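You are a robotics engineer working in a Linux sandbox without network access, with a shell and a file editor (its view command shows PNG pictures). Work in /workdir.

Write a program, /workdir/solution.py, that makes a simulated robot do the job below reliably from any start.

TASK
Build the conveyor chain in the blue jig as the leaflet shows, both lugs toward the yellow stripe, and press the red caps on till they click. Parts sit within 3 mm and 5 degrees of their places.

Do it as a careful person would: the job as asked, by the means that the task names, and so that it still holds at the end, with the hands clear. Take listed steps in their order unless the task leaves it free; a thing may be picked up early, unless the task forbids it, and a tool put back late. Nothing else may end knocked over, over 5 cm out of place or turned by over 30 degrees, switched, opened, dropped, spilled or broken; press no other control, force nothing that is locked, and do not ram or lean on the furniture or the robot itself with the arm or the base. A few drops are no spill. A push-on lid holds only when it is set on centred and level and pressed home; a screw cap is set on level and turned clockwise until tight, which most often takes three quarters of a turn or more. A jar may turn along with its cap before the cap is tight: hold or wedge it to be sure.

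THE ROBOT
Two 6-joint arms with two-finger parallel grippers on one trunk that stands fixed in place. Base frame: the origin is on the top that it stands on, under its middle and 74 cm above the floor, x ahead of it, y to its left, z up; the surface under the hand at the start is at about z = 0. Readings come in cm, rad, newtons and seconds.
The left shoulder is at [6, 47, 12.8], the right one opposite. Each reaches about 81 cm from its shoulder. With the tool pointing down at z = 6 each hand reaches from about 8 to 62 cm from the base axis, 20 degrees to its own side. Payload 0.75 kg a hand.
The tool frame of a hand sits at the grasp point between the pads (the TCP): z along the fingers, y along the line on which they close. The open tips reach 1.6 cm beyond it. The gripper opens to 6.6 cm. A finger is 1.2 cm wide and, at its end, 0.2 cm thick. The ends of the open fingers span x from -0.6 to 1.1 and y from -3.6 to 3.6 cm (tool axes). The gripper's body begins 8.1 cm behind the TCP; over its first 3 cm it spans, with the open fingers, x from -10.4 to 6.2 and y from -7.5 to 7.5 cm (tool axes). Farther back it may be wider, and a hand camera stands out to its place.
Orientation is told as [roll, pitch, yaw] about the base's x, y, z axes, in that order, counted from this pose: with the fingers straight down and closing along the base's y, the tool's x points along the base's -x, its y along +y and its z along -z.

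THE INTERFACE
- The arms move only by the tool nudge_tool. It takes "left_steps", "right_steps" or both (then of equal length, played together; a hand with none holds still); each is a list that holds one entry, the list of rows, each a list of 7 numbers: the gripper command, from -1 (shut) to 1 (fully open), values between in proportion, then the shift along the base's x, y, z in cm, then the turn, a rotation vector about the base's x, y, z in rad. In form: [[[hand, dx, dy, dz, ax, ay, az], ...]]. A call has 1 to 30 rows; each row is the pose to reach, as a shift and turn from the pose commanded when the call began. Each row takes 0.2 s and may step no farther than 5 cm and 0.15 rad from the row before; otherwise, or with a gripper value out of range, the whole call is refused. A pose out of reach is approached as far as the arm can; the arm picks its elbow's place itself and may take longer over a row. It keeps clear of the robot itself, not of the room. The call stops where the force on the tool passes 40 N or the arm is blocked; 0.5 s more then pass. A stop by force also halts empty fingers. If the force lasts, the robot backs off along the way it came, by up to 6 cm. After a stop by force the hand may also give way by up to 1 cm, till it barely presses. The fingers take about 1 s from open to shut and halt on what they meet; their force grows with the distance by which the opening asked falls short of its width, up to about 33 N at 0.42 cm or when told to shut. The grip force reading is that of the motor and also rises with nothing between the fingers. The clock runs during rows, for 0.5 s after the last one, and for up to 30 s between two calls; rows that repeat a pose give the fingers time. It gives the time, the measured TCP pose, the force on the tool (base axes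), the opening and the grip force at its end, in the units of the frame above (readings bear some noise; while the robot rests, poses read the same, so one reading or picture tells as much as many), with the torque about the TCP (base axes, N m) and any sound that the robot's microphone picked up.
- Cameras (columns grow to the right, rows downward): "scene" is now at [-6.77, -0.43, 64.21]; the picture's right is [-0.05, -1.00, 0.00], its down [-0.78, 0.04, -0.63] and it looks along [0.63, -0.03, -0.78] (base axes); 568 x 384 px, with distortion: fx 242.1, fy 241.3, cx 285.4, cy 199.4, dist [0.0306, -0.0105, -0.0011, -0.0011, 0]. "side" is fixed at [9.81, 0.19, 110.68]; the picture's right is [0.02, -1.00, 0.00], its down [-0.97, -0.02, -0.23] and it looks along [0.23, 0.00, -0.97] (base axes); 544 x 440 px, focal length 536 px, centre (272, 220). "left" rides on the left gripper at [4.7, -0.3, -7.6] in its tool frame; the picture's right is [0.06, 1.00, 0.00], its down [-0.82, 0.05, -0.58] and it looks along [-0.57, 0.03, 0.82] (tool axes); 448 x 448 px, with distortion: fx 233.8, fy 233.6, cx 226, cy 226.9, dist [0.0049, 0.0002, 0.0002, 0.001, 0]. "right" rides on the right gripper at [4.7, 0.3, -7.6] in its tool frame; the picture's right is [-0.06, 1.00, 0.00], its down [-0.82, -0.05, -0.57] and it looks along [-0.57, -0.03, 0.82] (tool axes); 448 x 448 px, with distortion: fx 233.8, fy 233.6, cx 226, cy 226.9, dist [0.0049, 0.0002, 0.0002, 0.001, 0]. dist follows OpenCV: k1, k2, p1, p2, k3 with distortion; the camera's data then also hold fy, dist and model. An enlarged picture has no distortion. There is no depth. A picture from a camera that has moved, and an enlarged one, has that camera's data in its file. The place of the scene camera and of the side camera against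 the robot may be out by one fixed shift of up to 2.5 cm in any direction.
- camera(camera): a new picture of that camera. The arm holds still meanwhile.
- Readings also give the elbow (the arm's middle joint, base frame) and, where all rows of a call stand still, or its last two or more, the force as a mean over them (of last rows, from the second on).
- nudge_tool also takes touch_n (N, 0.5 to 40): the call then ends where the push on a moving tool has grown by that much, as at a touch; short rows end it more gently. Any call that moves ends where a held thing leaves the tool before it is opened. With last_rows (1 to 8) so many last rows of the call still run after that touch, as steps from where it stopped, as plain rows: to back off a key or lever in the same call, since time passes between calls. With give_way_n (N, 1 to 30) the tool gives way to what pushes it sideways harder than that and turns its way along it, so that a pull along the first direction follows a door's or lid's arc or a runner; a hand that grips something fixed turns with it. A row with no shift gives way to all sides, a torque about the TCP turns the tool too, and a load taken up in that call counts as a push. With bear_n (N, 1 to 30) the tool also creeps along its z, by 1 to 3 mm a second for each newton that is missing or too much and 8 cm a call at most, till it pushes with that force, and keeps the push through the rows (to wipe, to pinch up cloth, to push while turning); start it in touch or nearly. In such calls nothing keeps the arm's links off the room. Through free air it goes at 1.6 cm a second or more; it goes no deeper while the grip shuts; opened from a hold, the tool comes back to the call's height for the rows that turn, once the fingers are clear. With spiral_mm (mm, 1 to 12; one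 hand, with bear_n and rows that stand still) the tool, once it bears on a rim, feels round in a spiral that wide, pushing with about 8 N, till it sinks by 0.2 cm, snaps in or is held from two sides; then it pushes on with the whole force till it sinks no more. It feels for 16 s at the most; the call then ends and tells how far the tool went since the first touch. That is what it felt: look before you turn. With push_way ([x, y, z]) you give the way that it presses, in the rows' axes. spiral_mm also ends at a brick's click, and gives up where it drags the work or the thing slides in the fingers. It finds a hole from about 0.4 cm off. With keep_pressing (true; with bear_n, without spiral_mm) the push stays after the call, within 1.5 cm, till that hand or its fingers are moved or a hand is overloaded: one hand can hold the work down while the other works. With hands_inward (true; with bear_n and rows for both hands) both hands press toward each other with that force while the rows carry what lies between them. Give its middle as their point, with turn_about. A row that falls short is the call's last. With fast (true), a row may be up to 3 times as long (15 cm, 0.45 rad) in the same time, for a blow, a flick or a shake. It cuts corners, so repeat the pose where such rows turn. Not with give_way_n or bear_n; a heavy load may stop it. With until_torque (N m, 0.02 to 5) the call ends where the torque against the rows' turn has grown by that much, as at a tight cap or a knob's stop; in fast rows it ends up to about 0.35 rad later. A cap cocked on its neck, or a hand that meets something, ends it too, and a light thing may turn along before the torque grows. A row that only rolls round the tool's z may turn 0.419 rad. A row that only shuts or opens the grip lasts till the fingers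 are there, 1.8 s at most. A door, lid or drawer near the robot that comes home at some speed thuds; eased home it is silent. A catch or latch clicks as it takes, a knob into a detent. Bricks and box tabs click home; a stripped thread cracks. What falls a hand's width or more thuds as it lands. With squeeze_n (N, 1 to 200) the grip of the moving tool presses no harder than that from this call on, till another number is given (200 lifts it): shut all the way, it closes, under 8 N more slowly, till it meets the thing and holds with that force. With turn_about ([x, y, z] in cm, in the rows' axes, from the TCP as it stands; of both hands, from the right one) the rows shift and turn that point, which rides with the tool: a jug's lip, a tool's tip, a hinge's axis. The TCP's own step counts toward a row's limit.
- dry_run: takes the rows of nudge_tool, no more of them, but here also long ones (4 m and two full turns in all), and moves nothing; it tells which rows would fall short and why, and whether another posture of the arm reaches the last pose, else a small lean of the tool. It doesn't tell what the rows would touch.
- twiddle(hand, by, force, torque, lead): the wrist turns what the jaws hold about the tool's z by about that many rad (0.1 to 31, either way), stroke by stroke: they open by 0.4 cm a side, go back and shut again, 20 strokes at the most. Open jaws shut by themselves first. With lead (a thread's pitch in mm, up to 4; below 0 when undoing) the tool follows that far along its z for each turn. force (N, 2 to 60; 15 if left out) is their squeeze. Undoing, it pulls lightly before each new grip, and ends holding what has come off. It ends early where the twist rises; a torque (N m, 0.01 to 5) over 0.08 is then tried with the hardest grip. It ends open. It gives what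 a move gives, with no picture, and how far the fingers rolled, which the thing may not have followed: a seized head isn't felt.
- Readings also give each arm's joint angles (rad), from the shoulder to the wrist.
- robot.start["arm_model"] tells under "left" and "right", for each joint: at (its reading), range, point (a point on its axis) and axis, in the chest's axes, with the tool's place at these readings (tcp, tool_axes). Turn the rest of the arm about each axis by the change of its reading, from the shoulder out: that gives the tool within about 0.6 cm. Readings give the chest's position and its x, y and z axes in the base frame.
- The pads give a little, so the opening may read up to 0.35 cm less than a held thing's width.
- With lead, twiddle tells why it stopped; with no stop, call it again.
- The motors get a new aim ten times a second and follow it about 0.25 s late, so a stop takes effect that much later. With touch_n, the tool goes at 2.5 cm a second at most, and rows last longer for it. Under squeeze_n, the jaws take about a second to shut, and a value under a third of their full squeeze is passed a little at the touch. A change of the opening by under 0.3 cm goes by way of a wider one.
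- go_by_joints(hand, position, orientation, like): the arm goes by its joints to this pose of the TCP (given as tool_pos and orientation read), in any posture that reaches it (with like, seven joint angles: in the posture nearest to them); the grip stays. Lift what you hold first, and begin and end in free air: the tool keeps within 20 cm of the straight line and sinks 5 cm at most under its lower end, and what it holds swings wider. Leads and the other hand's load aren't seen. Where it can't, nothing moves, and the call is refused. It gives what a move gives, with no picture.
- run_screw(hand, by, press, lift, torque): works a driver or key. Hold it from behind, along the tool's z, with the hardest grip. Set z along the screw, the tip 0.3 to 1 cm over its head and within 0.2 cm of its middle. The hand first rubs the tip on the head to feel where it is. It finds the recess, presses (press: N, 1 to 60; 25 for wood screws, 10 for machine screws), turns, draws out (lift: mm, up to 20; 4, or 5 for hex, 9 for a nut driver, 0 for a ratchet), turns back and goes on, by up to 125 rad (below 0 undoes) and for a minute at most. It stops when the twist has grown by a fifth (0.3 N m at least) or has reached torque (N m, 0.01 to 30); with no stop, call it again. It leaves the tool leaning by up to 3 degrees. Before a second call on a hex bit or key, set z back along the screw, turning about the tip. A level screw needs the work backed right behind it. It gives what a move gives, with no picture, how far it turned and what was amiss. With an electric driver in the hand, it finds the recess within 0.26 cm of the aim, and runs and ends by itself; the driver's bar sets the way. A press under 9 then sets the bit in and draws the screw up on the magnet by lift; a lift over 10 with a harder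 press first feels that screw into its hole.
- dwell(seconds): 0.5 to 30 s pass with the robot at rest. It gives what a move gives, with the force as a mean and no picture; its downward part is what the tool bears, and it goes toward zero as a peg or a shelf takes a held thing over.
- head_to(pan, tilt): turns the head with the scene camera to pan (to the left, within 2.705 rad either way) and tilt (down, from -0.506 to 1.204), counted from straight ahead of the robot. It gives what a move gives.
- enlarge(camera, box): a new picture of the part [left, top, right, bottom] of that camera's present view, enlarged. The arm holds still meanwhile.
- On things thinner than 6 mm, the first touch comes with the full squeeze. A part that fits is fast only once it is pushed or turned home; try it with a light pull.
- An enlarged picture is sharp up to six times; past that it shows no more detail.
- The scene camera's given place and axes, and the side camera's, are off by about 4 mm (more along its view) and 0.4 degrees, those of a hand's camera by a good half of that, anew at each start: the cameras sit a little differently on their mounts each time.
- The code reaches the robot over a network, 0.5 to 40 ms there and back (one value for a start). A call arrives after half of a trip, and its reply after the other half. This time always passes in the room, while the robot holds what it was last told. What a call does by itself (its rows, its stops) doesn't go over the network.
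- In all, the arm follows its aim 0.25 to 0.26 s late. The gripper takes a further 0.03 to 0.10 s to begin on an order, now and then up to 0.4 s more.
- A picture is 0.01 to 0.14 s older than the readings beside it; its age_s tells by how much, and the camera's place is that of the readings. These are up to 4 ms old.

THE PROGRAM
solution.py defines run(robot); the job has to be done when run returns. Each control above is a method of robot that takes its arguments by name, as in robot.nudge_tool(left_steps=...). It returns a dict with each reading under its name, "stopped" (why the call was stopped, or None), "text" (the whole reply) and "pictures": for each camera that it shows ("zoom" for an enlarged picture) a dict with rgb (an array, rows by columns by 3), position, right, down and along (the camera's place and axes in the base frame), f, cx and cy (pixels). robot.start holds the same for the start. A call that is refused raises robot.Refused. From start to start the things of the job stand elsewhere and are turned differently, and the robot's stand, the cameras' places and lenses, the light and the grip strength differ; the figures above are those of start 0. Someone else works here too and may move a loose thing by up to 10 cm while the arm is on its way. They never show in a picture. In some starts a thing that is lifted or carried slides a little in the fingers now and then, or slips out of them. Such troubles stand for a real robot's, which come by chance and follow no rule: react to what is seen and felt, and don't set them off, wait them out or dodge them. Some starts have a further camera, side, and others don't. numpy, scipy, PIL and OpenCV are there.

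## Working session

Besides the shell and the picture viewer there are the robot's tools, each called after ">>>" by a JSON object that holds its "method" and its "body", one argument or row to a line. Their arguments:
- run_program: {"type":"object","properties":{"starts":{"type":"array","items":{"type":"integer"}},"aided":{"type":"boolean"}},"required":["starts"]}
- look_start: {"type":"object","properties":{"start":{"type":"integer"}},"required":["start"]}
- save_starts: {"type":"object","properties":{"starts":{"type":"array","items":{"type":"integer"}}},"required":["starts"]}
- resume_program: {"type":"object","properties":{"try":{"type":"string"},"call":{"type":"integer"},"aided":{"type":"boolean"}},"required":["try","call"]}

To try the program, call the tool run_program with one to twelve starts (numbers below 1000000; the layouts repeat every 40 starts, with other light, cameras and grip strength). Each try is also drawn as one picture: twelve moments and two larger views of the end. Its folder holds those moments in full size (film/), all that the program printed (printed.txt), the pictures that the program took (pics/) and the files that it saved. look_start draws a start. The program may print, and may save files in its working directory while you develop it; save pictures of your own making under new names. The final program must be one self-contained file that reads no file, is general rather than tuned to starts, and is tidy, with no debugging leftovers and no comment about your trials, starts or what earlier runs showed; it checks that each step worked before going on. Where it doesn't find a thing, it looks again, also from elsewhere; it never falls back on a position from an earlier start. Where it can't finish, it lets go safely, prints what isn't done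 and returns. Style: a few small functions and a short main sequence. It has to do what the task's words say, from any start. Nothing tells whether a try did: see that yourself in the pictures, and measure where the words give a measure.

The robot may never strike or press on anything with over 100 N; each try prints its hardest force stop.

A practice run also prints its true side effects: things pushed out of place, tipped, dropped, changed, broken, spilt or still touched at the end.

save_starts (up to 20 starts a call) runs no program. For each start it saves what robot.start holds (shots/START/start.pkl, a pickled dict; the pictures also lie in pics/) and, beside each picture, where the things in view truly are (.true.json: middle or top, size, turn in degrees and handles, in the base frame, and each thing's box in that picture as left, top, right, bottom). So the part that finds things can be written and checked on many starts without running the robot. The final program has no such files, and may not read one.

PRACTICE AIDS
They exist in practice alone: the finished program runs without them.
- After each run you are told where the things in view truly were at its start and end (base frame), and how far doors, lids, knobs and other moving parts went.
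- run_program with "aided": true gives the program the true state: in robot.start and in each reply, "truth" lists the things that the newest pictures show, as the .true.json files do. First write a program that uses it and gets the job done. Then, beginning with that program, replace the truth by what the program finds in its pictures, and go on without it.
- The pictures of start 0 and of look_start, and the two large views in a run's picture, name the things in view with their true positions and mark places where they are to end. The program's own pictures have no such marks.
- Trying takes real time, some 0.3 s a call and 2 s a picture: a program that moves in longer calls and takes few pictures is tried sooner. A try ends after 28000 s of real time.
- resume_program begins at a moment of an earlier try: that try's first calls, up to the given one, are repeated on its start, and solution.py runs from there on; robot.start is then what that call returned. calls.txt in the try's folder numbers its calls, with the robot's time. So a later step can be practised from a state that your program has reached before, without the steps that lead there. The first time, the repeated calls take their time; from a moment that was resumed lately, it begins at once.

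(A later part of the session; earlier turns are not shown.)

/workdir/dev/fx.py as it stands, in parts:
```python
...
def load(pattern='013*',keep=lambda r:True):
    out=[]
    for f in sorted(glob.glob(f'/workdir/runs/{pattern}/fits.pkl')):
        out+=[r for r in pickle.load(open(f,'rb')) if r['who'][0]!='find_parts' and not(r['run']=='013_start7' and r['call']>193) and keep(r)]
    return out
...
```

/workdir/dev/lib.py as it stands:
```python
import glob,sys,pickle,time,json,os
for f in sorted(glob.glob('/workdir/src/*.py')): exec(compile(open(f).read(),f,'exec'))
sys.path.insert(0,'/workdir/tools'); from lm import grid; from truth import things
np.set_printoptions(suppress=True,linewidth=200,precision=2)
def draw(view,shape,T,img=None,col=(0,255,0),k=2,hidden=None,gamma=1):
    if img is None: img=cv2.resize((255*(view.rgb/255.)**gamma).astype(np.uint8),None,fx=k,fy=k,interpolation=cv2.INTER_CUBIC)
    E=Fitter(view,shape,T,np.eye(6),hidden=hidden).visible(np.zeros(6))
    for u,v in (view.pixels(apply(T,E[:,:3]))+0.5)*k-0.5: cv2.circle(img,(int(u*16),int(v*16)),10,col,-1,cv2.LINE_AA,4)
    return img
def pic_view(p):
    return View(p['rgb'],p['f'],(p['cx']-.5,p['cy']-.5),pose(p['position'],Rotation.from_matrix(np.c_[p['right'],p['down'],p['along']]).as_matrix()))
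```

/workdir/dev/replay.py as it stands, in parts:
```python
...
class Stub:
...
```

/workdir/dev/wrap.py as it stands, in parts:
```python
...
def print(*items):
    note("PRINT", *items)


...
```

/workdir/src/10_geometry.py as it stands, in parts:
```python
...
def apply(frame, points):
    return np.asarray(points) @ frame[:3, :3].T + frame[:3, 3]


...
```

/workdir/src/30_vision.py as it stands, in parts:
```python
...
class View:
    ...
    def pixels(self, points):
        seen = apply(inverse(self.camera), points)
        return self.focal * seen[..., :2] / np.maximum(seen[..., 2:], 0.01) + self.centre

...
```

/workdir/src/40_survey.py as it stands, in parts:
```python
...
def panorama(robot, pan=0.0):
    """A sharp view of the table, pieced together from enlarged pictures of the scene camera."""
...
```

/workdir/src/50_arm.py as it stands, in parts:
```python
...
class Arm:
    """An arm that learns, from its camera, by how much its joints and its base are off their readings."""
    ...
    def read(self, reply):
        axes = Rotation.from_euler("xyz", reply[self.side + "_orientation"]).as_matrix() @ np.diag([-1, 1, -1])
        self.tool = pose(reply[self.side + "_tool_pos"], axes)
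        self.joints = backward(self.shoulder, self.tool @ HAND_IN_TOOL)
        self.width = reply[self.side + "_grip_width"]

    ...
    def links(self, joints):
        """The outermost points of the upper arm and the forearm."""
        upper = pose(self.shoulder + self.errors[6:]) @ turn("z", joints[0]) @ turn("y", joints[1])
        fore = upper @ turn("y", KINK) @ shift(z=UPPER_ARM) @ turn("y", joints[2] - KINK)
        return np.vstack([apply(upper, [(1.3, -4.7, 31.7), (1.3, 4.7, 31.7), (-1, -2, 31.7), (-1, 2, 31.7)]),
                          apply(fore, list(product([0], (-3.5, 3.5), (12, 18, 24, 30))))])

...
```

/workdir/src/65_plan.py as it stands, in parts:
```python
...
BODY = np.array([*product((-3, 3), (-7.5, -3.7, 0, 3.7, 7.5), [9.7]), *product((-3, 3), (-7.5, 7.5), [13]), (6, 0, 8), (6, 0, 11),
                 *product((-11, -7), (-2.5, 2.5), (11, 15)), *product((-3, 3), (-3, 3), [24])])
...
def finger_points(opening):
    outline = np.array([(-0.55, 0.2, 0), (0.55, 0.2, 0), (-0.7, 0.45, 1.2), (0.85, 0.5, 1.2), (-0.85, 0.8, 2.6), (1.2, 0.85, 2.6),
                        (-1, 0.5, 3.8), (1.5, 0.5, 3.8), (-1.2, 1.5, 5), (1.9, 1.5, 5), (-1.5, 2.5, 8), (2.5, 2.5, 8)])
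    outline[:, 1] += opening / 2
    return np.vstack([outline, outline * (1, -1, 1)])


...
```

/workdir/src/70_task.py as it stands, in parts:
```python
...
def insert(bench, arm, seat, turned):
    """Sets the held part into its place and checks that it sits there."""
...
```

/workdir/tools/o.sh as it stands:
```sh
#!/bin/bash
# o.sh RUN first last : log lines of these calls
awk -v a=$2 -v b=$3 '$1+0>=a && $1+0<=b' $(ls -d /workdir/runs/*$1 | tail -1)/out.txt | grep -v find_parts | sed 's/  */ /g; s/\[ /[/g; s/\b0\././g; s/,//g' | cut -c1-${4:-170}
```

```bash
cd /workdir && python - <<'E'
exec(open('/workdir/dev/fx.py').read().split("if __name__")[0])
R=load(keep=lambda r:'see_load' in r['who'])
for a,b in zip(R[::2],R[1::2]):
    r=b if b['support']>a['support']+.05 else a
    o=r['offset']*[1,1,1,57,57,57]
    if np.linalg.norm(o[:3])>.33 or np.linalg.norm(o[3:5])>3 or r['support']<.62: print(r['run'],r['call'],r['kind'],o,'%.2f'%r['support'])
G=collections.defaultdict(list)
for r in R[::2]: G[r['kind']].append(r['support'])
print({k:np.percentile(v,(5,50)).round(2).tolist() for k,v in G.items()})
E
grep -h HELD runs/012_start8/out.txt | head -8;  bash tools/o.sh 013_start14 75 84 150
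```

```text
013_start0 255 roller [-0.05  0.01  0.08  0.1   4.09 -0.63] 0.72
013_start11 604 inner plate [-0.07  0.01  0.01  0.51  5.91 -0.49] 0.77
013_start11 782 cap [ 0.09  0.    0.19 -0.04 -4.31  0.  ] 0.76
013_start12 43 pin link [-0.05 -0.01  0.02  0.71  3.79  2.42] 0.90
013_start12 473 lug plate [-0.27  0.04 -0.14 -0.4  12.2  -0.8 ] 0.79
013_start13 290 roller [-0.03 -0.    0.02 -0.17  3.44  0.22] 0.73
013_start14 553 inner plate [-0.15  0.   -0.32  0.45  0.33  0.44] 0.77
013_start16 79 pin link [-0.03 -0.01 -0.04 -0.15 -0.14  0.14] 0.60
013_start3 65 pin link [-0.12 -0.01 -0.01 -0.15  8.2  -0.6 ] 0.67
013_start3 107 pin link [ 0.01  0.    0.02 -0.33  0.44 -0.36] 0.61
013_start3 394 inner plate [-0.09  0.01 -0.02  0.53  7.73 -0.3 ] 0.77
013_start9 71 pin link [-0.   -0.01 -0.4   0.32 -0.44  3.64] 0.85
{'pin link': [0.64, 0.75], 'bush link': [0.67, 0.77], 'roller': [0.71, 0.8], 'inner plate': [0.7, 0.75], 'lug plate': [0.74, 0.81], 'cap': [0.73, 0.82]}
  44 HELD [ -0.02  -3.16  -0.73   0.02   0.33 -89.69]
  46 HELD [ -0.02  -3.15  -0.73   0.18   0.38 -89.79]
  88 HELD [ 0.78  2.96 -0.98  5.83  8.17 69.48]
  94 HELD [ 0.78  2.96 -0.97  5.76  8.25 69.52]
 116 HELD [ 0.04  3.15 -0.68  0.66  1.17 90.03]
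 118 HELD [ 0.04  3.14 -0.68  0.51  1.13 89.99]
 148 HELD [ 0.15  3.14 -0.61  0.13  0.12 89.24]
 150 HELD [ 0.15  3.14 -0.61 -0.    0.28 89.4 ]
 75 l move 114.00 [36.79 6.92 9.66] [.13 -.13 -.34 .12 -.01 .01] w .69 F [-.2 .1 -4.7]
 76 l move 116.40 [15.7 3.81 10.19] [-.01 -.03 .19 -.24 .04 -.26] w .69 F [1.7 -7.5 -.7]
 77 l settle 117.90 [15.71 3.86 6.56] [.01 .01 -.15 -.16 -.03 -.29] w .69 F [1.0 .0 .6]
 78 l move 119.60 [15.63 3.79 2.18] [-.07 -.05 .47 -.2 .11 -.33] w .69 F [.8 -.6 11.1]
 79 l move 121.10 [15.69 3.69 2.13] [-.01 -.16 .85 -.69 .03 -.22] w .69 F [-1.8 1.6 13.8]
 80 l grip 122.00 [15.71 3.69 2.14] w .69 F [-.2 -1.9 -1.2]
 81 l grip 123.40 [15.72 3.75 2.18] w 2.99 F [.2 .7 -.6]
 82 l move 125.10 [15.71 3.84 4.83] [-.01 .09 .15 . -.01 .02] w 2.99 F [-.8 -.6 -3.1]
 83 l move 126.80 [15.76 3.89 10.22] [.05 .04 .22 . -.02 -.06] w 2.99 F [-1.7 -1.7 -3.0]
 84 l move 130.20 [25.11 40.14 23.54] [.11 .14 .54 -.57 -1.11 .33] w 2.99 F [-.9 -1.1 -2.8]
```

```bash
cd /workdir && python - <<'E'
exec(open('/workdir/dev/lib.py').read())
sys.path.insert(0,'dev'); from replay import Stub
rob=Stub('runs/013_start7'); arm=Arm(rob,'right'); arm.read(rob.R[529][2]); print(arm.joints,'\n',arm.hand); P=apply(arm.hand,np.vstack([BODY,finger_points(6.2)])); print(P[np.argsort(P[:,1])[:4]], arm.links(arm.joints)[:,1].min())
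rob.i=2; v=panorama(rob)
cv2.imwrite('view/a.png',cv2.resize(v.rgb,None,fx=.7,fy=.7,interpolation=cv2.INTER_AREA)[...,::-1]); print(v.pixels(np.array([[27.6,-59.9,0],[31,-57.6,10.8]]))*.7)
E
```

```text
[ 0.04 -0.12  2.19 -0.57  1.28 -0.98] 
 [[ -0.29   0.95   0.11  32.17]
 [ -0.8   -0.31   0.52 -57.22]
 [  0.53   0.06   0.85  10.83]
 [  0.     0.     0.     1.  ]]
[[ 35.14 -58.67  11.32]
 [ 35.47 -58.38  12.51]
 [ 35.86 -58.04  13.9 ]
 [ 31.32 -57.84  20.77]] -51.79870199885704
[[1132.43  334.13]
 [1178.89  246.28]]
```

View /workdir/view/a.png

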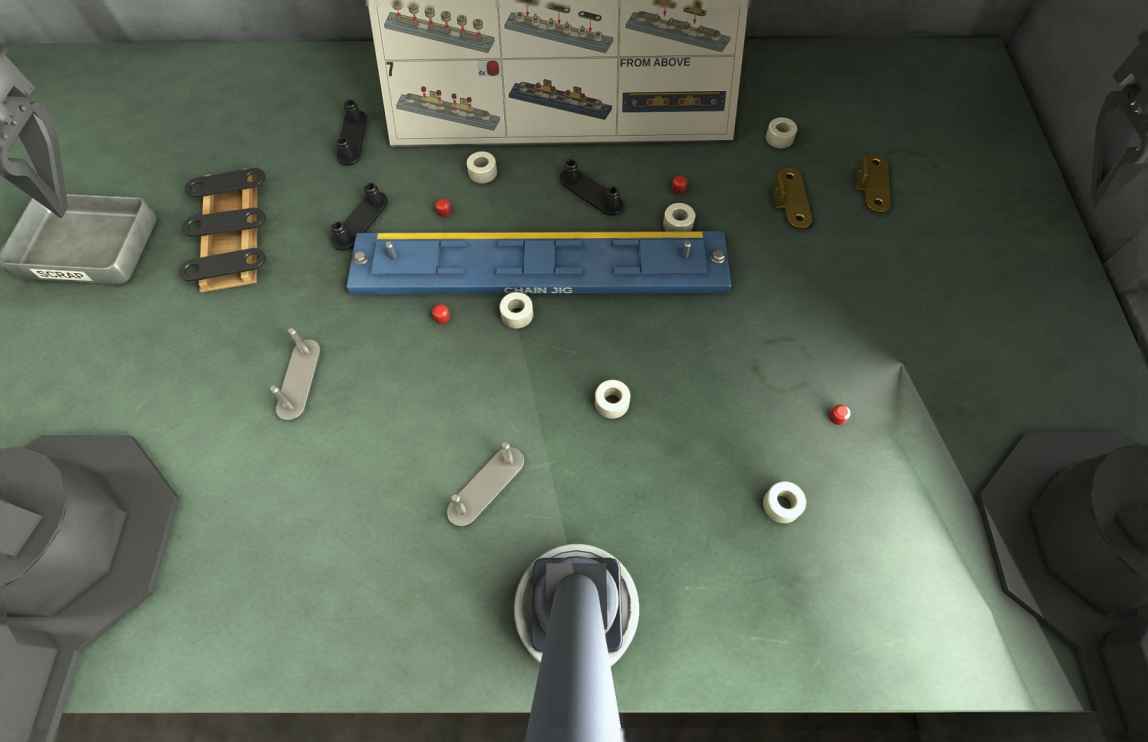

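```bash
cd /workdir && wc -l src/*.py && cat src/10_geometry.py src/20_shapes.py src/30_vision.py
```

```text
   71 src/10_geometry.py
  184 src/20_shapes.py
  158 src/30_vision.py
  109 src/40_survey.py
  200 src/50_arm.py
  118 src/60_bench.py
  100 src/65_plan.py
  260 src/70_task.py
 1200 total
"""Builds the conveyor chain in the blue jig.

The scene camera finds the jig and the parts. Each part is then picked and set down under the
hand's own camera, by fitting the known shapes to the edges in its pictures. Lengths are in cm
and angles in rad. A pose is a 4 x 4 matrix; the table top is at z = 0.
"""
from dataclasses import dataclass
from itertools import product

import cv2
import numpy as np
from scipy.spatial.transform import Rotation


class Trouble(Exception):
    """A step did not work."""


# ---------------------------------------------------------------- geometry

def pose(position=(0, 0, 0), rotation=np.eye(3)):
    matrix = np.eye(4)
    matrix[:3, :3], matrix[:3, 3] = rotation, position
    return matrix


def shift(x=0.0, y=0.0, z=0.0):
    return pose((x, y, z))


def turn(axis, angle):
    i, j = {"x": (1, 2), "y": (2, 0), "z": (0, 1)}[axis]
    matrix = np.eye(4)
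    matrix[i, i] = matrix[j, j] = np.cos(angle)
    matrix[j, i], matrix[i, j] = np.sin(angle), -np.sin(angle)
    return matrix


def inverse(frame):
    return pose(-frame[:3, :3].T @ frame[:3, 3], frame[:3, :3].T)


def apply(frame, points):
    return np.asarray(points) @ frame[:3, :3].T + frame[:3, 3]


def twist(vector):
    """The pose of six numbers: a shift and a rotation vector."""
    return pose(vector[:3], Rotation.from_rotvec(vector[3:]).as_matrix())


def untwist(frame):
    return np.r_[frame[:3, 3], Rotation.from_matrix(frame[:3, :3]).as_rotvec()]


def difference(goal, start):
    """The shift and the turn from start to goal, in the outer axes."""
    return np.r_[goal[:3, 3] - start[:3, 3], untwist(goal @ inverse(start))[3:]]


def heading(frame):
    return np.arctan2(frame[1, 0], frame[0, 0])


def lean(frame):
    return np.arccos(np.clip(frame[2, 2], -1, 1))


def spread(*deviations):
    """A covariance from three deviations in cm and three in degrees."""
    return np.diag(np.r_[deviations[:3], np.radians(deviations[3:])] ** 2 + 1e-10)
# ---------------------------------------------------------------- shapes

PITCH = 6.3
HALF = PITCH / 2
PLATE = 0.4
JIG_TOP = 1.5
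SPACING = 0.2


def line(start, end):
    """Points along an edge, each with the edge's direction."""
    start, way = np.array(start, float), np.subtract(end, start)
    length = np.linalg.norm(way)
    count = max(2, round(length / SPACING))
    share = (np.arange(count)[:, None] + 0.5) / count
    return np.c_[start + share * way, np.tile(way / length, (count, 1))]


def circle(x, radius, z):
    count = 4 * max(5, round(np.pi * radius / SPACING / 2))
    angle = 2 * np.pi * (np.arange(count) + 0.5) / count
    cos, sin = np.cos(angle), np.sin(angle)
    return np.c_[x + radius * cos, radius * sin, z + 0 * cos, -sin, cos, 0 * cos]


def oval(radius, z):
    ends = circle(0, radius, z)
    ends[:, 0] += HALF * np.sign(ends[:, 0])
    return np.vstack([ends] + [line((-HALF, y, z), (HALF, y, z)) for y in (-radius, radius)])


def rectangle(x0, x1, y0, y1, z):
    return np.vstack([line((x0, y, z), (x1, y, z)) for y in (y0, y1)]
                     + [line((x, y0, z), (x, y1, z)) for x in (x0, x1)])


class Shape:
    """The edges that a thing shows and the solids by which it hides others.

    A post is an upright cylinder (x, y, radius, bottom, top). A solid is an upright rounded box
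    (x, y, half length, half width, rounding, bottom, top, radius of the holes at its ends).
    """

    def __init__(self, edges, posts=(), solids=()):
        self.edges, self.posts, self.solids = np.vstack(edges), list(posts), list(solids)

    def plus(self, other, place):
        """This shape together with another one that stands at a place, hardly turned."""
        edges = np.c_[apply(place, other.edges[:, :3]), other.edges[:, 3:] @ place[:3, :3].T]
        z = place[2, 3]
        posts = [(*apply(place, (x, y, 0))[:2], radius, bottom + z, top + z) for x, y, radius, bottom, top in other.posts]
        solids = [(*apply(place, (x, y, 0))[:2], *size, bottom + z, top + z, hole) for x, y, *size, bottom, top, hole in other.solids]
        return Shape([self.edges, edges], self.posts + posts, self.solids + solids)

    def outline(self, eye):
        """The edges and the sides of the posts, as seen from the eye."""
        edges = [self.edges]
        for (x, y, radius, bottom, top), side in product(self.posts, (-1, 1)):
            angle = np.arctan2(eye[1] - y, eye[0] - x)
            angle += side * np.arccos(radius / max(radius, np.hypot(eye[0] - x, eye[1] - y)))
            foot = x + radius * np.cos(angle), y + radius * np.sin(angle)
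            edges.append(line((*foot, bottom), (*foot, top)))
        return np.vstack(edges)

    def hides(self, points, eye, margin):
        """Which points the solids, grown by the margin, hide from an eye above them."""
        hidden = np.zeros(len(points), bool)
        slope = (eye[:2] - points[:, :2]) / (eye[2] - points[:, 2:])
        posts = [(x, y, 0, 0, radius, bottom, top, 0) for x, y, radius, bottom, top in self.posts]
        for x, y, length, width, rounding, bottom, top, hole in self.solids + posts:
            start = points[:, :2] - (x, y)
            low, high = np.maximum(bottom - points[:, 2], 0), top + margin - points[:, 2]
            nearest = np.clip(-(start * slope).sum(1) / ((slope ** 2).sum(1) + 1e-9), low, high)
            rise = np.vstack([nearest, low + np.outer((0, 0.1, 0.3, 0.6, 1), high - low)])
            out = np.abs(start + slope * rise[..., None]) - (length, width)
            depth = np.linalg.norm(np.maximum(out, 0), axis=2) + np.minimum(out.max(2), 0)
            inside = depth < rounding + margin
            if hole:
                flare = np.maximum(points[:, 2] + rise - top + 0.1, 0)
                inside &= np.linalg.norm(out, axis=2) > hole + flare - margin
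            hidden |= inside.any(0) & (high > low)
        return hidden


def link_shape(rings, posts=(), hole=0.0):
    """A chain plate with the given rings (radius, z) and posts at both of its ends."""
    ends = (-HALF, HALF)
    return Shape([oval(1.385, PLATE - 0.015), oval(1.4, 0.05)] + [circle(x, *ring) for x in ends for ring in rings],
                 [(x, 0, *post) for x in ends for post in posts], [(0, 0, HALF, 0, 1.385, 0.1, PLATE - 0.015, hole)])


def lug_plate_shape():
    plate = link_shape([(0.53, PLATE), (0.43, 0.3), (0.43, 0.1)], hole=0.43)
    edges = [plate.edges[(abs(plate.edges[:, 0]) > 1.5) | (plate.edges[:, 1] < 0)],
             rectangle(-1.5, 1.5, 2.02, 2.4, 2.7), line((-1.5, 2.4, 0), (1.5, 2.4, 0))]
    for x in (-1.5, 1.5):
        edges += [line((x, 2.02, PLATE), (x, 2.02, 2.7)), line((x, 2.4, 0), (x, 2.4, 2.7)),
                  line((x, 1.4, PLATE), (x, 2.02, PLATE))]
    return Shape(edges, solids=plate.solids + [(0, 2.21, 1.5, 0.19, 0, 0, 2.7, 0), (0, 1.7, 1.5, 0.4, 0, 0, PLATE, 0)])


def jig_shape():
    low, high = JIG_TOP, JIG_TOP + PLATE
    edges = [rectangle(-20.45, 20.45, -3.63, 3.63, z) for z in (0.25, low - 0.02)]
    edges += [rectangle(-18.04, 18.04, 2.75, 3.55, low), rectangle(-1.63, 1.63, -2.15, 2.15, high)]
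    solids = [(0, 0, 20.45, 3.63, 0, 0, low - 0.02, 0), (0, 0, 1.63, 2.15, 0, 0, high, 0)]
    posts = []
    for end in (-1, 1):
        x = end * 2.5 * PITCH
        edges += [rectangle(end * 10.97, end * 17.95, -2.15, 2.15, high), circle(x, 0.28, 4.2), circle(x, 0.4, 4.0),
                  circle(end * 19.3, 0.75, low + 0.12)]
        posts.append((x, 0, 0.4, high, 4.0))
        solids += [(end * 14.46, 0, 3.49, 2.15, 0, 0, high, 0), (end * 19.3, 0, 0, 0, 0.62, 0, low + 0.6, 0)]
        for side, (near, far) in product((-1, 1), ((1.7, 4.55), (8.05, 10.9))):
            edges.append(rectangle(end * near, end * far, side * 1.52, side * 2.15, high))
            solids.append((end * (near + far) / 2, side * 1.835, (far - near) / 2, 0.315, 0, 0, high, 0))
    return Shape(edges, posts, solids)


def finger_shape(opening):
    """The outline of the two fingertips in the hand's frame."""
    edges = []
    for side in (-1, 1):
        y = side * opening / 2
        edges += [line((-0.52, y, 0), (0.52, y, 0)), line((-0.52, y, 0), (-0.92, y, 3.6)),
                  line((0.52, y + side * 0.15, 0), (1.22, y + side * 0.84, 2.6))]
    return Shape(edges)


JIG = jig_shape()
PIN_SHAPE = link_shape([(0.28, 4.5), (0.4, 4.3)], [(0.4, PLATE, 4.3)])
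BUSH_SHAPE = link_shape([(0.78, 2.3), (0.68, 2.6), (0.43, 2.65)], [(0.78, PLATE, 2.3), (0.68, 2.3, 2.6)])
INNER_SHAPE = link_shape([(0.83, PLATE), (0.73, 0.3), (0.73, 0.1)], hole=0.73)
LUG_SHAPE = lug_plate_shape()
ROLLER_SHAPE = Shape([circle(0, *ring) for ring in ((1.7, 0.1), (1.7, 1.78), (1.6, 1.88), (0.94, 1.88), (0.84, 1.78), (0.84, 0.1))],
                     solids=[(0, 0, 0, 0, 1.7, 0.1, 1.78, 0.84)])
CAP_SHAPE = Shape([circle(0, 0.816, 0.03), circle(0, 0.816, 1.245), circle(0, 0.51, 1.45)], [(0, 0, 0.816, 0, 1.245)])
LEAFLET = Shape([line((-20.9, 0, 0), (20.9, 0, 0))] + [line((x, 0, 0), (x, 12, 20.8)) for x in (-20.9, 20.9)])


@dataclass
class Handle:
    middle: tuple       # the point of the part between the fingers
    width: float
    bottom: float       # the height to which the fingertips reach down
    angles: tuple       # the hand's turns about it, in degrees, from which its camera sees the part


@dataclass(eq=False)
class Kind:
    name: str
    shape: Shape
    radius: float
    turns: int          # in how many turns about the upright it looks the same
    handle: Handle
    seats: tuple        # its places along the jig, in pitches
    level: float        # the height of its underside there
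    depth: float        # how far it slides down there, from the top of what guides it
    face: float         # the height of its flat top face
    tint: tuple         # that face against the table: log ratios of red, of blue and of brightness
    stock: float = 0.0  # the height at which it is supplied


SIDEWAYS = (-100, -90, -70, -50, 50, 70, 90, 100)
PIN_LINK = Kind("pin link", PIN_SHAPE, 4.55, 2, Handle((-HALF, 0, 2.2), 0.8, 0.8, SIDEWAYS),
                (-1, 1), JIG_TOP, 0.4, PLATE, (0.17, 0.04, 0.2))
BUSH_LINK = Kind("bush link", BUSH_SHAPE, 4.55, 2, Handle((-HALF, 0, 1.4), 1.6, 0.6, SIDEWAYS),
                 (2, -2, 0), JIG_TOP + 0.4, 4.1, PLATE, (0.15, 0.13, -0.7))
ROLLER = Kind("roller", ROLLER_SHAPE, 1.7, 24, Handle((0, 0, 0.9), 3.4, 0.2, (0,)),
              (-2.5, -1.5, -0.5, 0.5, 1.5, 2.5), JIG_TOP + 0.8, 2.3, 1.8, (0.15, 0.04, 0.8))
INNER_PLATE = Kind("inner plate", INNER_SHAPE, 4.55, 2, Handle((0, 0, 0.2), 2.8, -0.7, (0,)),
                   (2, 0, -2), JIG_TOP + 2.7, 0.4, PLATE, (0.14, 0.12, -0.45), 1.4)
LUG_PLATE = Kind("lug plate", LUG_SHAPE, 4.55, 1, Handle((0, 2.2, 1.5), 0.4, 0.65, (0, 180)),
                 (-1, 1), JIG_TOP + 3.1, 1.4, PLATE, (0.32, -0.6, 0.1))
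CAP = Kind("cap", CAP_SHAPE, 0.8, 24, Handle((0, 0, 0.7), 1.6, 0.2, (0,)),
           (-1.5, -0.5, 0.5, 1.5), JIG_TOP + 3.8, 0.7, 1.245, (1.2, 0.1, -0.5))
KINDS = PIN_LINK, BUSH_LINK, ROLLER, INNER_PLATE, LUG_PLATE, CAP
ROUND = ROLLER, CAP


@dataclass(eq=False)
class Part:
    kind: Kind
    pose: np.ndarray
# ---------------------------------------------------------------- fitting shapes to pictures

SURE = 0.5  # the share of its edges that a picture must show of a thing


class View:
    """A picture without distortion and the pose of the camera that took it."""

    def __init__(self, rgb, focal, centre, camera):
        self.rgb, self.focal, self.centre, self.camera = rgb, focal, np.asarray(centre), camera
        self.tone = np.log(cv2.GaussianBlur(rgb.astype(np.float32), (0, 0), 0.8) + 50)
        self.clear = np.pad(np.ones(np.subtract(rgb.shape[:2], 8), np.uint8), 4)
        self.fields = {}

    def pixels(self, points):
        seen = apply(inverse(self.camera), points)
        return self.focal * seen[..., :2] / np.maximum(seen[..., 2:], 0.01) + self.centre

    def shows(self, points):
        return sample(self.clear, self.pixels(points)[None])[0] > 0

    def field(self, step):
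        """The edges' directions in the picture shrunk by step."""
        if step not in self.fields:
            small = cv2.resize(self.tone, None, fx=1 / step, fy=1 / step, interpolation=cv2.INTER_AREA)
            self.fields[step] = directions(small, 0.004 * step)
        return self.fields[step]

    def crossings(self, pixels, normals, reach):
        """The offsets and the strengths (0 to 1) of the edges along each normal."""
        steps = np.arange(-reach - 2.0, reach + 3)
        track = pixels[:, None] + steps[:, None] * normals[:, None]
        along = (normals[:, ::-1] * (1, -1))[:, None]
        profile = sum(sample(self.tone, track + k * along, cv2.BORDER_REPLICATE) for k in (-2, 0, 2)) / 3
        slope = np.linalg.norm(profile[:, 2:] - profile[:, :-2], axis=2)
        before, here, after = slope[:, :-2], slope[:, 1:-1], slope[:, 2:]
        peak = (here > before) & (here >= after)
        fine = 0.5 * (before - after) / np.minimum(before - 2 * here + after, -1e-9)
        return steps[2:-2] + np.where(peak, fine, 0), peak * here ** 3 / (here ** 3 + 0.05 ** 3)


def sample(image, pixels, border=cv2.BORDER_CONSTANT):
    return cv2.remap(image, pixels.astype(np.float32), None, cv2.INTER_LINEAR, borderMode=border)


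def directions(tone, faint):
    """The direction of the edge at each pixel as a doubled angle; it fades where the edge is faint."""
    smooth = cv2.GaussianBlur(tone, (0, 0), 0.6)
    dx, dy = cv2.Sobel(smooth, -1, 1, 0) / 4, cv2.Sobel(smooth, -1, 0, 1) / 4
    xx, yy, xy = (dx * dx).sum(2), (dy * dy).sum(2), (dx * dy).sum(2)
    return np.dstack([xx - yy, 2 * xy]) / (xx + yy + faint)[..., None]


def doubled(normals):
    return np.c_[normals[:, 0] ** 2 - normals[:, 1] ** 2, 2 * normals.prod(1)].astype(np.float32)


def lens_of(picture):
    matrix = [[picture["f"], 0, picture["cx"] - 0.5], [0, picture.get("fy", picture["f"]), picture["cy"] - 0.5], [0, 0, 1]]
    return np.array(matrix), np.array(picture.get("dist", np.zeros(5)), float)


def camera_of(picture):
    axes = np.c_[picture["right"], picture["down"], picture["along"]]
    return pose(picture["position"], Rotation.from_matrix(axes).as_matrix())


@dataclass
class Fit:
    pose: np.ndarray
    support: float
    offset: np.ndarray
    covariance: np.ndarray


class Fitter:
    """Seeks a shape near a guess; the covariance tells how the guess may be off about the pivot."""

    def __init__(self, view, shape, guess, covariance, pivot=None, hidden=None):
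        self.view, self.shape, self.hidden = view, shape, hidden
        self.pivot = guess if pivot is None else pivot
        self.from_pivot = inverse(self.pivot) @ guess
        self.covariance, self.prior = covariance, np.linalg.inv(covariance)

    def pose(self, offset):
        return self.pivot @ twist(offset) @ self.from_pivot

    def visible(self, offset):
        place = self.pose(offset)
        eye = (inverse(place) @ self.view.camera)[:3, 3]
        edges = self.shape.outline(eye)
        edges = edges[self.view.shows(apply(place, edges[:, :3]))]
        edges = edges[~self.shape.hides(edges[:, :3], eye, -0.03)]
        if self.hidden and len(edges):
            edges = edges[~self.hidden(apply(place, edges[:, :3]))]
        return edges

    def project(self, edges, offset):
        """The edges' pixels and normals, and how the pixels change with the offset."""
        place = self.pose(offset)
        pixels = self.view.pixels(apply(place, edges[:, :3]))
        way = self.view.pixels(apply(place, edges[:, :3] + 0.01 * edges[:, 3:])) - pixels
        normals = way[:, ::-1] * (1, -1) / (np.linalg.norm(way, axis=1, keepdims=True) + 1e-9)
        moved = [self.view.pixels(apply(self.pose(offset + step), edges[:, :3])) for step in 1e-4 * np.eye(6)]
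        return pixels, normals, (np.array(moved) - pixels) / 1e-4

    def penalty(self, offsets):
        return 0.003 * ((offsets @ self.prior) * offsets).sum(-1)

    def search(self, edges):
        """A few distinct offsets that suit the picture, from a swarm that goes from coarse to fine."""
        random = np.random.default_rng(0)
        edges = edges[random.permutation(len(edges))[:300]]
        pixels, normals, change = self.project(edges, np.zeros(6))
        across = (change * normals).sum(2)
        metric = across @ across.T / len(edges)
        reach = np.sqrt(np.trace(metric @ self.covariance))
        best, scatter = np.zeros((1, 6)), 1.7 * self.covariance
        for step in [step for step in (12, 8, 5, 3) if step < reach / 2] + [2, 1.3]:
            swarm = best[random.integers(len(best), size=2500)]
            swarm = np.vstack([best, swarm + random.standard_normal(swarm.shape) @ np.linalg.cholesky(scatter).T])
            places = (pixels + 0.5 + np.tensordot(swarm, change, 1)) / step - 0.5
            score = np.tensordot(sample(self.view.field(step), places), doubled(normals), 2) / len(edges)
            ranked, best = swarm[np.argsort(self.penalty(swarm) - score)[:600]], []
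            while len(ranked) and len(best) < 12:
                best.append(ranked[0])
                apart = ranked - ranked[0]
                ranked = ranked[((apart @ metric) * apart).sum(1) > step ** 2]
            best, scatter = np.array(best), np.linalg.inv(self.prior + metric / (0.6 * step) ** 2)
        return best[:3]

    def refine(self, offset):
        """Draws the shape's edges onto the picture's nearest ones."""
        edges = self.visible(offset)
        if len(edges) < 20:
            return Fit(self.pose(offset), 0.0, offset, self.covariance)
        for blur in (2.5, 1.6, 1.1):
            pixels, normals, change = self.project(edges, offset)
            across, start = (change * normals).sum(2).T, offset
            places, strengths = self.view.crossings(pixels, normals, int(3 * blur) + 1)
            for _ in range(8):
                misses = places - (across @ (offset - start))[:, None]
                pulls = strengths * np.exp(-misses ** 2 / (2 * blur ** 2))
                total = pulls.sum(1)
                miss = (pulls * misses).sum(1) / (total + 1e-9)
                weight = total / (total + 0.3) * min(1, 150 / len(edges)) / blur ** 2
                information = (across.T * weight) @ across + self.prior
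                offset = offset + np.linalg.solve(information, across.T @ (weight * miss) - self.prior @ offset)
        return Fit(self.pose(offset), pulls.max(1).mean(), offset, np.linalg.inv(information))

    def solve(self):
        edges = self.visible(np.zeros(6))
        fits = [self.refine(offset) for offset in (self.search(edges) if len(edges) >= 20 else [np.zeros(6)])]
        return max(fits, key=lambda found: found.support - self.penalty(found.offset))


def fit(view, shape, guess, covariance, pivot=None, hidden=None):
    return Fitter(view, shape, guess, covariance, pivot, hidden).solve()
```

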